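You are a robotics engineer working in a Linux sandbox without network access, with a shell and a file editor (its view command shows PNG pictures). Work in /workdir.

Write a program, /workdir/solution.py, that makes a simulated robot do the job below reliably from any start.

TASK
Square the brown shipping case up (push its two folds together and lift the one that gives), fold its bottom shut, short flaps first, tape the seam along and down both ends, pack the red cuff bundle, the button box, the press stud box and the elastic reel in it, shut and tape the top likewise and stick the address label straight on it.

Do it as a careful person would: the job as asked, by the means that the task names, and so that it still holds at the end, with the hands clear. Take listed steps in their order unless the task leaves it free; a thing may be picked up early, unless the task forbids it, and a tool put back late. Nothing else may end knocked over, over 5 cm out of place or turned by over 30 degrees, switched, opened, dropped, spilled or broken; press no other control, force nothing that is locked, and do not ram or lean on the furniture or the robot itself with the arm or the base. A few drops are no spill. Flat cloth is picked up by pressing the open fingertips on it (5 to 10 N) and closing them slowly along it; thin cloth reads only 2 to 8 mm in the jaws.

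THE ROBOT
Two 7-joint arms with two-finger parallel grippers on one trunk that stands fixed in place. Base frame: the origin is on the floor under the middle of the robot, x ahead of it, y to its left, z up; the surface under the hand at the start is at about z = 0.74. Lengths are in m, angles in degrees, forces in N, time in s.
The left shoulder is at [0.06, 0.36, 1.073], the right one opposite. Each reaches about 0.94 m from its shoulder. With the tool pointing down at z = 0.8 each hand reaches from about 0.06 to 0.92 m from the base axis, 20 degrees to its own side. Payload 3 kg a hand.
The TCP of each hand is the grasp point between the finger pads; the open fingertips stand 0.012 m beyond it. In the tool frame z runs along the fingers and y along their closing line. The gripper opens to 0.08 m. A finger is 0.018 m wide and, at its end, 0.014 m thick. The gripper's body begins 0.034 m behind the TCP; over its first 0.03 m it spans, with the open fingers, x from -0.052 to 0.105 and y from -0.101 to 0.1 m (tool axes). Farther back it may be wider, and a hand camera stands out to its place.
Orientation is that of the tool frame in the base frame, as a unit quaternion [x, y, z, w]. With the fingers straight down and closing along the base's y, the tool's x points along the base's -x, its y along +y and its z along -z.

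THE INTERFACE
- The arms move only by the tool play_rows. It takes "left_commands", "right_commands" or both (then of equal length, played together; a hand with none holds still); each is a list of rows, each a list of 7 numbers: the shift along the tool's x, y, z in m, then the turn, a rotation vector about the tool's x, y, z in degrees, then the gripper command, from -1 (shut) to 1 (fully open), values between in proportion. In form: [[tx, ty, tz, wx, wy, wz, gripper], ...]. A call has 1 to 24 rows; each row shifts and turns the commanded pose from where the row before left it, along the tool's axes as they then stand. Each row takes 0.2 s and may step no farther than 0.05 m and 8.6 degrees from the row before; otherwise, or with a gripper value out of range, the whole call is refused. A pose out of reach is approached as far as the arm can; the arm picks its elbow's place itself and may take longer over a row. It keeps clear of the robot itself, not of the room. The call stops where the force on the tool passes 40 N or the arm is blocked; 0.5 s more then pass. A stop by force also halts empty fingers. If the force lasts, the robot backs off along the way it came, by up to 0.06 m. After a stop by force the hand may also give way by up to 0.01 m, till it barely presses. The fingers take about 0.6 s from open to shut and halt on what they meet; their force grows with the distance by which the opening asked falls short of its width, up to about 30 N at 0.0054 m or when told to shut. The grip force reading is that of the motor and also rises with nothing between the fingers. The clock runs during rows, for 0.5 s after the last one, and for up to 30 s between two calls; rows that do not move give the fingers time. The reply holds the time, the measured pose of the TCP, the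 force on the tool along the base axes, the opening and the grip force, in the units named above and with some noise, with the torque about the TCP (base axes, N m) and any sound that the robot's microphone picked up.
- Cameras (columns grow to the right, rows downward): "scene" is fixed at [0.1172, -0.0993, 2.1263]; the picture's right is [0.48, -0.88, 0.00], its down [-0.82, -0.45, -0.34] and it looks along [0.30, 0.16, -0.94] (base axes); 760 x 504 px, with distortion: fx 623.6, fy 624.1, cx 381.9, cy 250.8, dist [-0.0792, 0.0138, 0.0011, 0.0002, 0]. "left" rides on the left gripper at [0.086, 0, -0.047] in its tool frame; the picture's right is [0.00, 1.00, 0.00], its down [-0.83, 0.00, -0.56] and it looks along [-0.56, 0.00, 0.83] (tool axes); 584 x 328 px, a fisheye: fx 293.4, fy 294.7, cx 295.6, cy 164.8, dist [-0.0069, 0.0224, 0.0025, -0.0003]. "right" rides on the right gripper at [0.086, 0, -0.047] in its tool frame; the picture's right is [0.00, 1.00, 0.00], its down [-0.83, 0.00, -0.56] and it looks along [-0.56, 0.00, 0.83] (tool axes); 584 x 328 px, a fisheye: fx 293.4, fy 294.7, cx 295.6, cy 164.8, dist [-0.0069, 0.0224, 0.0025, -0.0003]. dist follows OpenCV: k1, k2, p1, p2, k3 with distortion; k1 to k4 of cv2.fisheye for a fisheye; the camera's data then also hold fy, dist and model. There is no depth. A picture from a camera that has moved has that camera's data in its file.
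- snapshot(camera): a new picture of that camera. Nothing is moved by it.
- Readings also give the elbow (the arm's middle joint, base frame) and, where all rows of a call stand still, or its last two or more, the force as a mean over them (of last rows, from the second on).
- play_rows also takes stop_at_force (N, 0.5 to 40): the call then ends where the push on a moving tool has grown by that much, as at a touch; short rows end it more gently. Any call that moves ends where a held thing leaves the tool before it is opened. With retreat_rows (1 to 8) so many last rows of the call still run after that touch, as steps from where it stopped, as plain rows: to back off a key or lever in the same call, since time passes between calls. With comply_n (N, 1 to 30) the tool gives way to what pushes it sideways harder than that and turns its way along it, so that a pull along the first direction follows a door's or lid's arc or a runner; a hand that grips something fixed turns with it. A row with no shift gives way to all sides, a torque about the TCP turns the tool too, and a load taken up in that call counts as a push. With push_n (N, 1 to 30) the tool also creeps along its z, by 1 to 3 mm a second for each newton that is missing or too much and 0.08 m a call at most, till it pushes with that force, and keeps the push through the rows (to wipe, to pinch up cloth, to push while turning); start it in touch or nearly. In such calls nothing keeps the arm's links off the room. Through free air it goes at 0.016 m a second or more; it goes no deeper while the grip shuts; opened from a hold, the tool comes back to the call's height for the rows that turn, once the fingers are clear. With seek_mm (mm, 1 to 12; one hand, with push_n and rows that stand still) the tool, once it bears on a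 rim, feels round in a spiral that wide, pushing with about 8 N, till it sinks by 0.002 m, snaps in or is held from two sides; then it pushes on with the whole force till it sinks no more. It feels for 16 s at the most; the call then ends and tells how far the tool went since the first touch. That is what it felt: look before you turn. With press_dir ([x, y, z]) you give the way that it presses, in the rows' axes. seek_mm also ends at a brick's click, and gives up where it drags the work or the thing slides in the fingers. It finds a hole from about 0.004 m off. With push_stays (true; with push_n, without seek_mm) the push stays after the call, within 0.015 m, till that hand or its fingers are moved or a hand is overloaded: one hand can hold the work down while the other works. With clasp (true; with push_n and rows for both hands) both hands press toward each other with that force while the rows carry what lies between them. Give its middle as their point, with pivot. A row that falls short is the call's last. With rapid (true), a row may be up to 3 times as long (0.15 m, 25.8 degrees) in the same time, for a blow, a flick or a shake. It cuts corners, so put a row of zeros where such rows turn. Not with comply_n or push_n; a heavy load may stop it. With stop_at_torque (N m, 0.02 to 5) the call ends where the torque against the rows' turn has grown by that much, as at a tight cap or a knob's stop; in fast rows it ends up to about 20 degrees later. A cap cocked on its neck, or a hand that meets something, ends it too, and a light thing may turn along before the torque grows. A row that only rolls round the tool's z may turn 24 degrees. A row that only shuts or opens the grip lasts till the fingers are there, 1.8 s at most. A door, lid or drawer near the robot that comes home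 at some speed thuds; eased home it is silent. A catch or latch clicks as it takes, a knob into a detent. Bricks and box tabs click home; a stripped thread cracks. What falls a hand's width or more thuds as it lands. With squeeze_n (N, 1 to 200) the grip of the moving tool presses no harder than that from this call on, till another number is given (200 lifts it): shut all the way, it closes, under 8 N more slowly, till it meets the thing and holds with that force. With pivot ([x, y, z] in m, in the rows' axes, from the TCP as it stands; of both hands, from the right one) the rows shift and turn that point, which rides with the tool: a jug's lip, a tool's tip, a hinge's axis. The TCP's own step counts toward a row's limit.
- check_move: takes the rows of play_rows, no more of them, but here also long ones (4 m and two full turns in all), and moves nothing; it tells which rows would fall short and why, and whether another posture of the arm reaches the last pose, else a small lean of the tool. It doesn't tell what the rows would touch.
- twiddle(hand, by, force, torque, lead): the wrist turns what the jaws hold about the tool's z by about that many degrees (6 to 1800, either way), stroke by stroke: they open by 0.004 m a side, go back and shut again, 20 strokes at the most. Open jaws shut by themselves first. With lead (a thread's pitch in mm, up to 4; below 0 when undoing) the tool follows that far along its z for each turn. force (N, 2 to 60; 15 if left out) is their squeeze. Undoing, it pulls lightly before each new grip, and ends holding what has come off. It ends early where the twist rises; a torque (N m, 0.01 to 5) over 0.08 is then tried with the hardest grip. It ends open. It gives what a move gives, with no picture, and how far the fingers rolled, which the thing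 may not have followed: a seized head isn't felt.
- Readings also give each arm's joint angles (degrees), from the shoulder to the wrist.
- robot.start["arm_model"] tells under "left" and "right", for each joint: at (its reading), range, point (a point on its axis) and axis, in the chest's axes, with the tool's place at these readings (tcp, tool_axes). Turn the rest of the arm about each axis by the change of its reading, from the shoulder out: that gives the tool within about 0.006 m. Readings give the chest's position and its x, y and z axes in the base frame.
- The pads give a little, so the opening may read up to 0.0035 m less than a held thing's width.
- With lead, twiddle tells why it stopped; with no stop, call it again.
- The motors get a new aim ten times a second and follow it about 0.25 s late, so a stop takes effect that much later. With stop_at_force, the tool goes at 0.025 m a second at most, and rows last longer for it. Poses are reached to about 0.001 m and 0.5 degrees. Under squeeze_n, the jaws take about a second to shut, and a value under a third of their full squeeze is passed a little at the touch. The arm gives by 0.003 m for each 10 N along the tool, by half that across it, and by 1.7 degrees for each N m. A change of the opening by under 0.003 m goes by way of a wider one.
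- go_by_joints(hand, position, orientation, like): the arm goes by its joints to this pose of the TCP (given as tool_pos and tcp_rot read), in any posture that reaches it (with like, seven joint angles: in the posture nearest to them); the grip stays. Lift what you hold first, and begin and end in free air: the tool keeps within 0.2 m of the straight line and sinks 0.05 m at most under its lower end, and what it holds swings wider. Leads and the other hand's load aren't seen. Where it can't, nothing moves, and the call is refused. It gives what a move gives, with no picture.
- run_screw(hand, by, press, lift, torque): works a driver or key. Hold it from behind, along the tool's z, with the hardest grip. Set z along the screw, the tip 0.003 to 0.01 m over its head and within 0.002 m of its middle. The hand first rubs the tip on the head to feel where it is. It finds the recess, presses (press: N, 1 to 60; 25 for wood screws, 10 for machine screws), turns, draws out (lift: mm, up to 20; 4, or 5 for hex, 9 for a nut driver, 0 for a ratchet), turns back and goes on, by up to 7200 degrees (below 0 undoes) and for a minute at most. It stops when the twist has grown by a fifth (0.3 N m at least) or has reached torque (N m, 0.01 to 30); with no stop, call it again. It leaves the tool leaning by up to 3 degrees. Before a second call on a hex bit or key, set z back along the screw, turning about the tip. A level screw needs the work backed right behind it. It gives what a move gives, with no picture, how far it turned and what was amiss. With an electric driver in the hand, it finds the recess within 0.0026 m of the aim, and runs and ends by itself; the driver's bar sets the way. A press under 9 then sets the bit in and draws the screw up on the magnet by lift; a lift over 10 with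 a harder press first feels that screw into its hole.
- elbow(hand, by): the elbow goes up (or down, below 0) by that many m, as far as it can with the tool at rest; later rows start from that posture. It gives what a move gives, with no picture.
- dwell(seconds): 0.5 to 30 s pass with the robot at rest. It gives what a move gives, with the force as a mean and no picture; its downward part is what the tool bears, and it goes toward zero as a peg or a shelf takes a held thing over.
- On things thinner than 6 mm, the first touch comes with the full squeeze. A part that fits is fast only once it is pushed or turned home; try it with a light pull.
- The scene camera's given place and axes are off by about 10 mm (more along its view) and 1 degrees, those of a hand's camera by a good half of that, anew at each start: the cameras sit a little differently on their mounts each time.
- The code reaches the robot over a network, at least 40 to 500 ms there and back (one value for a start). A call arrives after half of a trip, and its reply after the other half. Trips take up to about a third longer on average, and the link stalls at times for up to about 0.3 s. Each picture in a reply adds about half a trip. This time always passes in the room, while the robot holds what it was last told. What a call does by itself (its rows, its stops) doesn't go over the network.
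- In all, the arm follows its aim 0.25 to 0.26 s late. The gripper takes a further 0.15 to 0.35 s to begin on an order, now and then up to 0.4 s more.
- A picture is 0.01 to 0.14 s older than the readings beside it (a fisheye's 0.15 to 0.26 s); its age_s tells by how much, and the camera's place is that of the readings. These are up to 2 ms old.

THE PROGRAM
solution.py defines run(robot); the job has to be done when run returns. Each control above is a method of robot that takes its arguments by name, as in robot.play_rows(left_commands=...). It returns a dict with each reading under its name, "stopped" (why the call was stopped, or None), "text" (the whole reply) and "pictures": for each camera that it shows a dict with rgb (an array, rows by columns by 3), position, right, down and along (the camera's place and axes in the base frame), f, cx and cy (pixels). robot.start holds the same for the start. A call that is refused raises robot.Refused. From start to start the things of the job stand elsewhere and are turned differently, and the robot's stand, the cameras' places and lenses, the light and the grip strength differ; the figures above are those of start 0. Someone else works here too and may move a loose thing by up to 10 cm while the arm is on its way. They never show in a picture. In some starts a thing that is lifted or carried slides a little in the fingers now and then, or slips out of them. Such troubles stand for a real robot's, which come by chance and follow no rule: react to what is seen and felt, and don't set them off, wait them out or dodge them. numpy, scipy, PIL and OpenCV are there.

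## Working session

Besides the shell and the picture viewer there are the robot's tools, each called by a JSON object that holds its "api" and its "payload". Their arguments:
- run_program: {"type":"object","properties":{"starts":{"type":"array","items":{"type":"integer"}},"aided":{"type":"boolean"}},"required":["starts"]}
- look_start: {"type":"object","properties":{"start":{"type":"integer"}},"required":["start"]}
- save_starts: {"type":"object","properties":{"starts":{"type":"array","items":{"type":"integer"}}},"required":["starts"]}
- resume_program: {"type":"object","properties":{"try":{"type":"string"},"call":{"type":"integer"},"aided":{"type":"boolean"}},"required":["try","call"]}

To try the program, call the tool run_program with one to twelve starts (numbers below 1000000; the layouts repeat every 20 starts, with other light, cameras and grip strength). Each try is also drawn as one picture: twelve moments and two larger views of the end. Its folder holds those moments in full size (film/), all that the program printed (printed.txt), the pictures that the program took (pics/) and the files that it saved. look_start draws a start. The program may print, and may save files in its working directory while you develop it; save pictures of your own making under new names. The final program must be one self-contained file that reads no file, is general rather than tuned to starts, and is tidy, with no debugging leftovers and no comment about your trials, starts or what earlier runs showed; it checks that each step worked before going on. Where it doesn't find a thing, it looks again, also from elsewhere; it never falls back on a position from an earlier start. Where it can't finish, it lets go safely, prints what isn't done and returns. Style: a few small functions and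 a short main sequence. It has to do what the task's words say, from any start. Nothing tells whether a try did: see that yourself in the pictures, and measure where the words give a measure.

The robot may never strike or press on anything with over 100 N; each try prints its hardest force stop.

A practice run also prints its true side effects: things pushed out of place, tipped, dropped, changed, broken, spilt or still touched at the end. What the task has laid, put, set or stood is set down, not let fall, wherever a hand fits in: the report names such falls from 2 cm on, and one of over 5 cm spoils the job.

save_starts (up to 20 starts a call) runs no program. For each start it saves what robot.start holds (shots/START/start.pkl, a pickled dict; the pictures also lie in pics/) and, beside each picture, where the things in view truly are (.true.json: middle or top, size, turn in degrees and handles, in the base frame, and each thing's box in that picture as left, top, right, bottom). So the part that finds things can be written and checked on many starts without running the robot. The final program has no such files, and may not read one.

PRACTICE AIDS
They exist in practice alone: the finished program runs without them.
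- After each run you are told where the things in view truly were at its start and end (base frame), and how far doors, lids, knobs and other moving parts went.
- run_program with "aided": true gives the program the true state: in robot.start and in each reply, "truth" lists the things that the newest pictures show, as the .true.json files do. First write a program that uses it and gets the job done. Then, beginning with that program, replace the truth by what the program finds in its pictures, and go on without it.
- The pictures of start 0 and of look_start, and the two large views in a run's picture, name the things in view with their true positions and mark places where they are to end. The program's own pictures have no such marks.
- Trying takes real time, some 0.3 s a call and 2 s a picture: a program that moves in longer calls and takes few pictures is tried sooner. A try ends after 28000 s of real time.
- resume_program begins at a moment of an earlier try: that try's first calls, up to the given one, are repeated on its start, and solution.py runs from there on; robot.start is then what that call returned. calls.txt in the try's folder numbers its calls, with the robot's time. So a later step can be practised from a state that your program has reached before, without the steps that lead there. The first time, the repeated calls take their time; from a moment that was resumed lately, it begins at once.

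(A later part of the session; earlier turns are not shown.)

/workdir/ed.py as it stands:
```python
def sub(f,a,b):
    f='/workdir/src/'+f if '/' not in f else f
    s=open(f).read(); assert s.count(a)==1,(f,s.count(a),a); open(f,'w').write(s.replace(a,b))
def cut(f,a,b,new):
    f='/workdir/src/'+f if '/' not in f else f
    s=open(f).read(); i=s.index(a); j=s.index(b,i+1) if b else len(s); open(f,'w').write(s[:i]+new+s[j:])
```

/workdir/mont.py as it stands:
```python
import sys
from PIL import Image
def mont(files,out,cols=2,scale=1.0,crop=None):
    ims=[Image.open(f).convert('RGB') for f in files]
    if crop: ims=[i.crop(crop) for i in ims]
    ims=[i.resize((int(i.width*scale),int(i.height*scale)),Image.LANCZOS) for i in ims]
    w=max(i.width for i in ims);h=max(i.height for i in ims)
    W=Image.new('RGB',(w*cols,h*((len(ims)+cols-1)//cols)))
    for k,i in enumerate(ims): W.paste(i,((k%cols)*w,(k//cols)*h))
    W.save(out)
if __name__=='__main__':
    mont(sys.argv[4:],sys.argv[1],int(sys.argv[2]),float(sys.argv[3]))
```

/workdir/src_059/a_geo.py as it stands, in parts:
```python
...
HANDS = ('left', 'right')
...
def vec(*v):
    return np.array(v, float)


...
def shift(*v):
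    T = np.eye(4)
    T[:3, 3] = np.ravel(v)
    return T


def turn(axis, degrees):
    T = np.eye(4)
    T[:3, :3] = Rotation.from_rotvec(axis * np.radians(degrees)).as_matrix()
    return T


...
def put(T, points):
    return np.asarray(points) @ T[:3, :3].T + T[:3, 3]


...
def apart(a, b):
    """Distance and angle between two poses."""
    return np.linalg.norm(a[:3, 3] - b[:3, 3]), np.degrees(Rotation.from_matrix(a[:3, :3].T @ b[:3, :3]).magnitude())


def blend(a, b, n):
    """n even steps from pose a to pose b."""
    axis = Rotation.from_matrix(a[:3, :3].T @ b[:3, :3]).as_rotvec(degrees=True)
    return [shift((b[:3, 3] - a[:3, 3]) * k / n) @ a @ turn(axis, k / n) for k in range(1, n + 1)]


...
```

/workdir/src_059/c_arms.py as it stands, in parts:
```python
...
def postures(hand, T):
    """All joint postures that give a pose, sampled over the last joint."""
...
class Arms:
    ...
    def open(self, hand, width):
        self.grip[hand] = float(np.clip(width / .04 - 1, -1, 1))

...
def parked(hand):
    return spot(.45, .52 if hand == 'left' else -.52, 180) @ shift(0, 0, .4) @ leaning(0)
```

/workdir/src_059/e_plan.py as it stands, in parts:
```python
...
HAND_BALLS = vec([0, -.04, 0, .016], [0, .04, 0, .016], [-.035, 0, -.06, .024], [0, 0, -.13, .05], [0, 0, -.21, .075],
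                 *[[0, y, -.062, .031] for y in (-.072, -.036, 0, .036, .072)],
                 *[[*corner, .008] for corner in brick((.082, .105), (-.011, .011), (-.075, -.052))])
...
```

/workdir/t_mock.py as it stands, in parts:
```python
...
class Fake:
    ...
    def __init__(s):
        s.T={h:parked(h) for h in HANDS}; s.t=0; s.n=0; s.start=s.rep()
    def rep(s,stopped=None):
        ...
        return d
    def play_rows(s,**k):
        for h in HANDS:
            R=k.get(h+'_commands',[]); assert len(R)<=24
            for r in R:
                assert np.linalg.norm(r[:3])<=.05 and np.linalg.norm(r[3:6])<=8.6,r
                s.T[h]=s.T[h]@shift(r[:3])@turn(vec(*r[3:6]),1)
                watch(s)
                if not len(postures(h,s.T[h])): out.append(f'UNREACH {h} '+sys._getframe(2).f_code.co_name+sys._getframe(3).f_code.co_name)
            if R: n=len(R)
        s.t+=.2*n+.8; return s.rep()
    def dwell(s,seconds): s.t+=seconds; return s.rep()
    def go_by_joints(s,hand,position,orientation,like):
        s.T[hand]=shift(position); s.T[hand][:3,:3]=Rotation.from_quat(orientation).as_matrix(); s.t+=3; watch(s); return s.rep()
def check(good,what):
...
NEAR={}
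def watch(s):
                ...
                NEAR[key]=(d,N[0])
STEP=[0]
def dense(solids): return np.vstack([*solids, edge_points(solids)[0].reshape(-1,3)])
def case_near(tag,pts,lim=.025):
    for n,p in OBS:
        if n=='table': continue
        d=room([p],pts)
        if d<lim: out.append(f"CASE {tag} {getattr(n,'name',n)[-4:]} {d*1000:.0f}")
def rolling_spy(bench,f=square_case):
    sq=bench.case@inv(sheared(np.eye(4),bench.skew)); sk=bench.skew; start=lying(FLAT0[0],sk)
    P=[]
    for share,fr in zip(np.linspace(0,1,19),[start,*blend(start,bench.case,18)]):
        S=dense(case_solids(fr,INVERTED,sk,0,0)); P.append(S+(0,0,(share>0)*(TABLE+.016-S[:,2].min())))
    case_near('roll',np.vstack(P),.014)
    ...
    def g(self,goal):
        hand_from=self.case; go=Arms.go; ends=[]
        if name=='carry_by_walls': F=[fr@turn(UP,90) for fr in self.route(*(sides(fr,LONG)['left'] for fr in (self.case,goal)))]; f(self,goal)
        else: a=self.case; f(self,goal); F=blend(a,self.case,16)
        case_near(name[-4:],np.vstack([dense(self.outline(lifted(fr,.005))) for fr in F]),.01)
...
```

{"api": "resume_program", "payload": {"try": "060_start173", "call": 588, "aided": true}}

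```text
start 173: the program ran to its end; ended at 1373 s after 4 calls; force stops 1, the hardest at 40 N; side effects: parcel label is still touched; picture: runs/063_start173/film.png
truly, at the start (base frame, m): brown shipping case middle [0.603, -0.003, 0.742], turned -72.0 degrees; red cuff bundle middle [0.703, 0.307, 0.762], turned -95.0 degrees; brown shipping case inside top [0.56, -0.017, 0.818], turned -72.0 degrees; button box middle [0.576, 0.323, 0.762], turned -11.0 degrees; press stud box middle [0.565, 0.238, 0.764], turned -3.0 degrees; elastic reel middle [0.699, 0.22, 0.766], turned -97.0 degrees; address label middle [0.916, -0.2, 0.815], turned -56.0 degrees; brown shipping case back wall middle [0.648, -0.146, 0.751], turned to 178.0 degrees (shut 90.0, open 0.0); brown shipping case back bottom flap middle [0.564, -0.173, 0.751], turned to 0.0 degrees (shut 90.0, open 0.0); brown shipping case front bottom flap middle [0.518, -0.03, 0.742], turned to 0.0 degrees (shut 90.0, open 0.0); brown shipping case back top flap middle [0.733, -0.119, 0.751], turned to 0.0 degrees (shut 90.0, open 0.0); brown shipping case left wall middle [0.592, 0.03, 0.748], turned to 2.0 degrees (shut 90.0, open 0.0); brown shipping case left bottom flap middle [0.511, 0.004, 0.748], turned to 0.0 degrees (shut 90.0, open 0.0); brown shipping case front top flap middle [0.688, 0.024, 0.742], turned to 0.0 degrees (shut 90.0, open 0.0); grey trims tray middle [0.64, 0.272, 0.748], turned -97.0 degrees; brown shipping case left top flap middle [0.673, 0.056, 0.748], turned to 0.0 degrees (shut 90.0, open 0.0)
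truly, at the end (base frame, m): brown shipping case middle [0.594, 0.095, 0.792], turned 15.0 degrees; address label middle [0.616, 0.06, 0.859], turned -75.0 degrees; brown shipping case front top flap middle [0.604, 0.058, 0.843], turned to 90.2 degrees (shut 90.0, open 0.0); brown shipping case left top flap middle [0.543, 0.002, 0.839], turned to 89.9 degrees (shut 90.0, open 0.0); brown shipping case back top flap middle [0.624, -0.016, 0.843], turned to 89.9 degrees (shut 90.0, open 0.0); brown shipping case left wall middle [0.506, -0.008, 0.792], turned to 89.9 degrees (shut 90.0, open 0.0); brown shipping case right top flap middle [0.685, 0.04, 0.839], turned to 89.9 degrees (shut 90.0, open 0.0); brown shipping case back wall middle [0.634, -0.053, 0.793], turned to 90.1 degrees (shut 90.0, open 0.0); brown shipping case right wall middle [0.722, 0.05, 0.792], turned to 89.9 degrees (shut 90.0, open 0.0); grey trims tray middle [0.64, 0.272, 0.748], turned -97.0 degrees; shipping case leaflet middle [0.97, 0.157, 0.873], turned -100.0 degrees; red tape gun middle [0.673, -0.35, 0.769], turned 10.0 degrees; label feeder middle [0.937, -0.185, 0.777], turned -56.0 degrees
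truly, parts that move: brown shipping case back wall turns from 90 (shut) to 0 (open) degrees: 178 at the start, 90.1 to 178 on the way, 90.1 at the end; brown shipping case back bottom flap turns from 90 (shut) to 0 (open) degrees: 0 at the start, 0 to 0 on the way, 0 at the end; brown shipping case front bottom flap turns from 90 (shut) to 0 (open) degrees: 0 at the start, 0 to 0 on the way, 0 at the end; brown shipping case back top flap turns from 90 (shut) to 0 (open) degrees: 0 at the start, 0 to 90 on the way, 89.9 at the end; brown shipping case left wall turns from 90 (shut) to 0 (open) degrees: 2 at the start, 2 to 89.9 on the way, 89.9 at the end; brown shipping case left bottom flap turns from 90 (shut) to 0 (open) degrees: 0 at the start, 0 to 0 on the way, 0 at the end; brown shipping case front top flap turns from 90 (shut) to 0 (open) degrees: 0 at the start, 0 to 90.2 on the way, 90.2 at the end; brown shipping case left top flap turns from 90 (shut) to 0 (open) degrees: 0 at the start, 0 to 89.9 on the way, 89.9 at the end
```

```bash
cd /workdir; cat runs/063_start173/log.txt | cut -c1-260; P=runs/063_start173/pics; ls $P | grep png; python mont.py /tmp/m.png 2 1 $(ls $P/*.png | grep -v 000_ | tail -3)
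```

```text
t: 1369.4
left_tool_pos: [0.6239, 0.0784, 0.9756]
left_tcp_rot: [0.924, 0.125, -0.359, 0.048]
left_force: [1.5, 0.8, 1.9]
left_ft_torque: [-0.02, 0.0, 0.02]
left_finger_gap: 0.0305
left_grip_force: 0.5
left_joint angles: [12.5, 44.8, 9.5, 67.1, 17.7, 103.4, -144.5]
left_elbow: [0.3338, 0.2846, 1.2399]
right_tool_pos: [0.5674, 0.0455, 0.8739]
right_tcp_rot: [0.744, -0.57, 0.21, -0.276]
right_force: [0.5, -1.3, -0.6]
right_ft_torque: [0.08, -0.17, 0.01]
right_finger_gap: 0.0002
right_grip_force: 28.9
right_joint angles: [65.2, 33.5, -33.9, 113.7, -89.9, -0.8, 27.1]
right_elbow: [0.2001, -0.1699, 1.2968]
left joints allow a turn about the tool's z of: [70.0, -280.0]
chest position: [0.0001, -0.0, 1.0731]
chest axes: [[1.0, 0.0, 0.0], [0.0, 1.0, 0.0], [0.0, 0.0, 1.0]]
stops so far: 1, the hardest at 40 N
stopped in row 7 (left hand): the force on the tool passed its limit at 40 N (the readings are from after the stop); the commanded pose is now the measured one
  case [0.595, 0.095, 0.792] 15.0 90; label [0.617, 0.06, 0.859] -75.0 0; ftf=90.2 ltf=89.9 batf=89.9 lw=89.9 rtf=89.9
scene   case [0.595, 0.095, 0.792] 15.0 90; label [0.616, 0.06, 0.859] -75.0 0; ftf=90.2 ltf=89.9 batf=89.9 lw=89.9 rtf=89.9
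left   case [0.594, 0.095, 0.792] 15.0 90; label [0.616, 0.06, 0.859] -75.0 0; ftf=90.2 ltf=89.9 batf=89.9 lw=89.9 rtf=89.9
right   case [0.594, 0.095, 0.792] 15.0 90; label [0.616, 0.06, 0.859] -75.0 0; ftf=90.2 ltf=89.9 batf=89.9 lw=89.9 rtf=89.9
t: 1372.4
left_tool_pos: [0.6236, 0.0786, 0.9756]
left_tcp_rot: [0.924, 0.125, -0.359, 0.048]
left_force: [0.8, -0.4, 1.8]
left_mean force: [1.07, 0.39, 1.81]
left_ft_torque: [-0.05, -0.01, 0.03]
left_finger_gap: 0.0302
left_grip_force: 0.1
left_joint angles: [12.5, 44.8, 9.5, 67.1, 17.7, 103.5, -144.5]
left_elbow: [0.3338, 0.2846, 1.2399]
right_tool_pos: [0.5671, 0.0459, 0.8744]
right_tcp_rot: [0.745, -0.57, 0.211, -0.277]
right_force: [-0.7, -1.8, 1.9]
right_mean force: [-0.19, -1.62, 1.4]
right_ft_torque: [0.09, -0.14, 0.03]
right_finger_gap: 0.0002
right_grip_force: 28.7
right_joint angles: [65.2, 33.4, -33.9, 113.8, -90.0, -0.8, 27.2]
right_elbow: [0.2001, -0.1699, 1.2968]
chest position: [0.0001, -0.0001, 1.0731]
chest axes: [[1.0, 0.0, 0.0], [0.0, 1.0, 0.0001], [0.0, -0.0001, 1.0]]
stops so far: 1, the hardest at 40 N
650_scene.png
651_left.png
652_right.png
```

View /tmp/m.png

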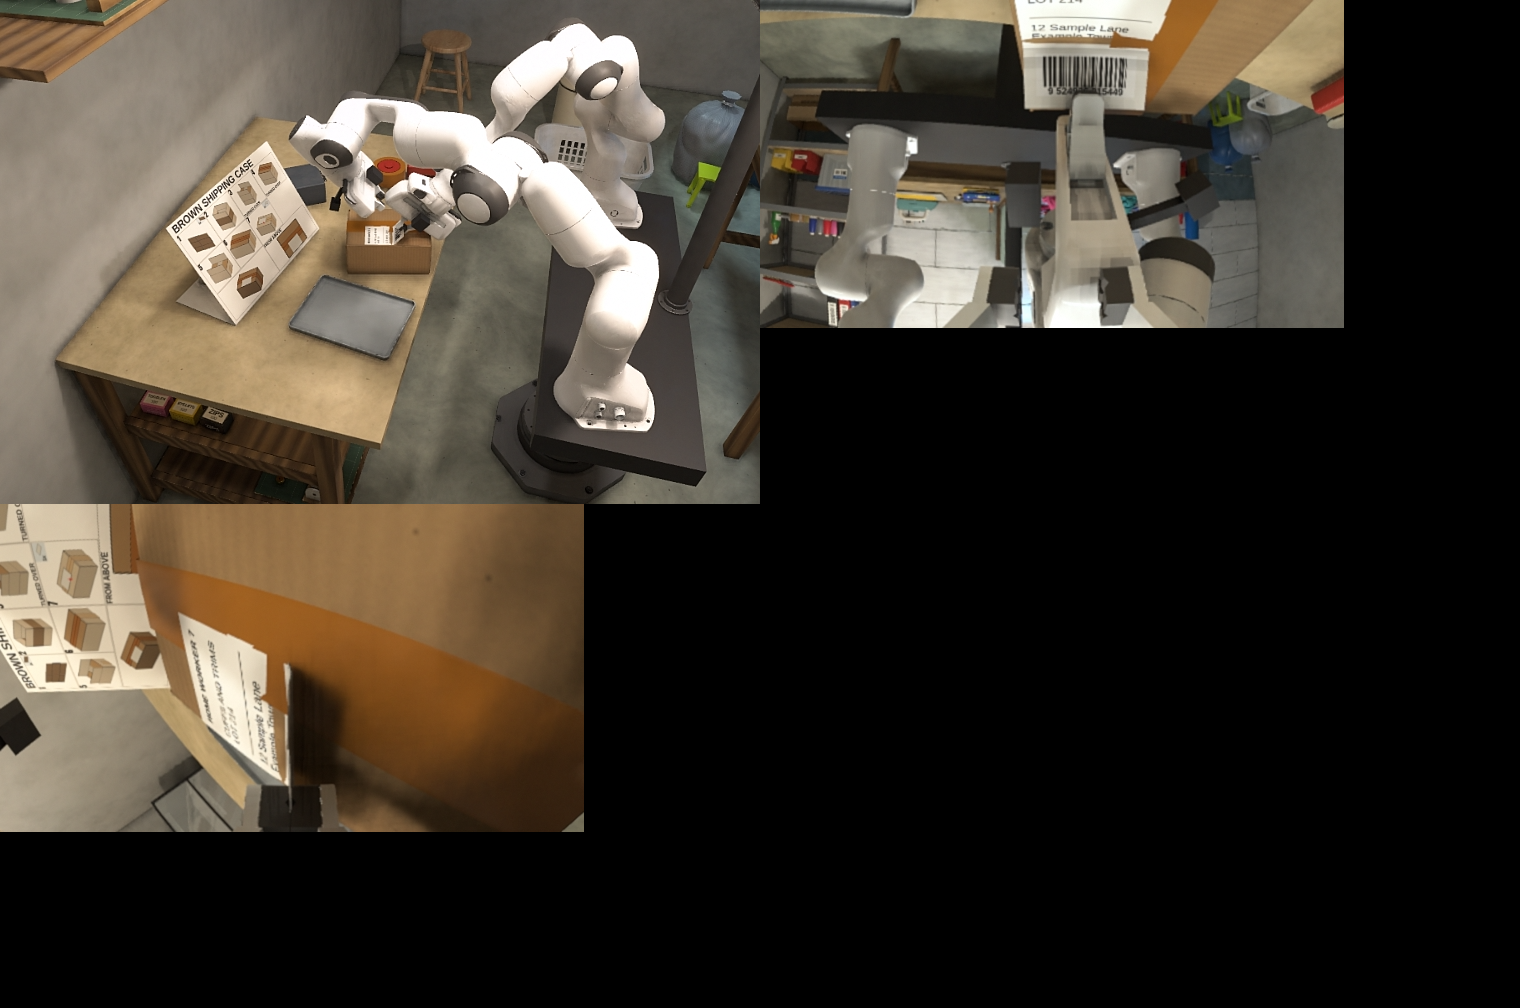

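```bash
cd /workdir
python - <<'E'
from ed import *
s=open('t_mock.py').read()
a=s.index("    def play_rows(s,**k):"); b=s.index("    def dwell(")
s=s[:a]+'''    def play_rows(s,**k):
        R={h:k[h+'_commands'] for h in HANDS if h+'_commands' in k}; n=len(next(iter(R.values()))); assert n<=24
        for i in range(n):
            before=dict(s.T)
            for h in R:
                r=R[h][i]; assert np.linalg.norm(r[:3])<=.05 and np.linalg.norm(r[3:6])<=8.6,r
                s.T[h]=s.T[h]@shift(r[:3])@turn(vec(*r[3:6]),1); s.g[h]=(r[6]+1)*.02
                if not len(postures(h,s.T[h])): out.append(f'UNREACH {h} '+sys._getframe(2).f_code.co_name+sys._getframe(3).f_code.co_name)
            watch(s)
            if apart(s.T['left'],s.T['right'])[0]<.4:
                for L,Rr in zip(*[blend(before[h],s.T[h],3) for h in HANDS]): between(s,L,Rr)
        s.t+=.2*n+.8; return s.rep()
'''+s[b:]
s=s.replace("s.T={h:parked(h) for h in HANDS};","s.T={h:parked(h) for h in HANDS}; s.g={h:.04 for h in HANDS};")
s=s.replace("STEP=[0]\n","""STEP=[0]
def between(s,L,R):
    C=[]
    for h,T in zip(HANDS,(L,R)):
        B=HAND_BALLS.copy(); B[:2,1]=(-s.g[h]-.007,s.g[h]+.007); B[:2,3]=.013; C.append((put(T,B[:,:3]),B[:,3]))
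    d=(np.linalg.norm(C[0][0][:,None]-C[1][0][None],axis=2)-C[0][1][:,None]-C[1][1][None]).min()
    if d<.02:
        f=sys._getframe(); N=[]
        while f: N.append(f'{f.f_code.co_name[:9]}:{f.f_lineno}') if f.f_code.co_name not in ('between','play_rows','move','go','by','work','roll','jaws','press') else 0; f=f.f_back
        key=('HANDS',N[0])
        if d<NEAR.get(key,(9,))[0]: NEAR[key]=(d,'')
""",1)
open('t_mock.py','w').write(s)
E
./mock '(13,1)' | fold -w 220
```

```text
1 | rais (0.49,-0.02,-90)9 (0.49,-0.02,-90)16 (0.59,-0.06,-105)13 (0.59,-0.06,-105)16 | fold (0.56,-0.00,60)11 | tape (0.62,0.06,-180)7 | turn (0.52,-0.08,15)10 | open (0.55,-0.08,56)5 | tape (0.62,0.06,-180)9 | labe (0.
60,0.04,15)11 NEAR HANDS press_lab:1749 12  t 1158 calls 449
13 | rais (0.57,-0.02,-105)1 <> (0.57,-0.02,-105)10 (0.57,-0.04,-105)14 (0.61,-0.06,-105)12 | fold (0.61,-0.02,45)11 | tape (0.61,0.06,-180)7 | turn (0.61,-0.10,-15)8 | open (0.61,-0.06,-45)7 | tape (0.69,-0.02,165)8 | l
abe (0.61,0.02,15)10 NEAR HANDS press_lab:1749 6  t 1159 calls 450
```

```bash
cd /workdir; ls; wc -l src/*.py
```

```text
aik.py
an.py
dev
ed.py
final_060.py
jo
k1.py
k2.py
k3.py
k4.py
k5.py
k6.py
lay.py
layouts.pkl
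lg
mk
mock
mock_a.txt
mock_b.txt
mont.py
pic.py
pics
runs
shots
show
solution.py
src
src_048
src_050
src_053
src_054
src_055
src_056
src_059
start0
t_c2.py
t_c3.py
t_c73.py
t_cal.py
t_case.py
t_col.py
t_e2.py
t_edge.py
t_ends.py
t_fallen.py
t_find.py
t_gun.py
t_hold.py
t_l1.py
t_l2.py
t_lay.py
t_lib.py
t_meet.py
t_mock.py
t_p2.py
t_p3.py
t_plan.py
t_q6.py
t_reach.py
t_reel.py
t_ref.py
t_rips.py
t_rolls.py
t_see.py
t_still.py
t_tail.py
t_walls.py
tr.py
v
   93 src/a_geo.py
  313 src/b_see.py
  209 src/c_arms.py
  253 src/d_ways.py
   85 src/e_plan.py
  229 src/f_bench.py
  626 src/g_job.py
  124 src/z_dev.py
 1932 total
```

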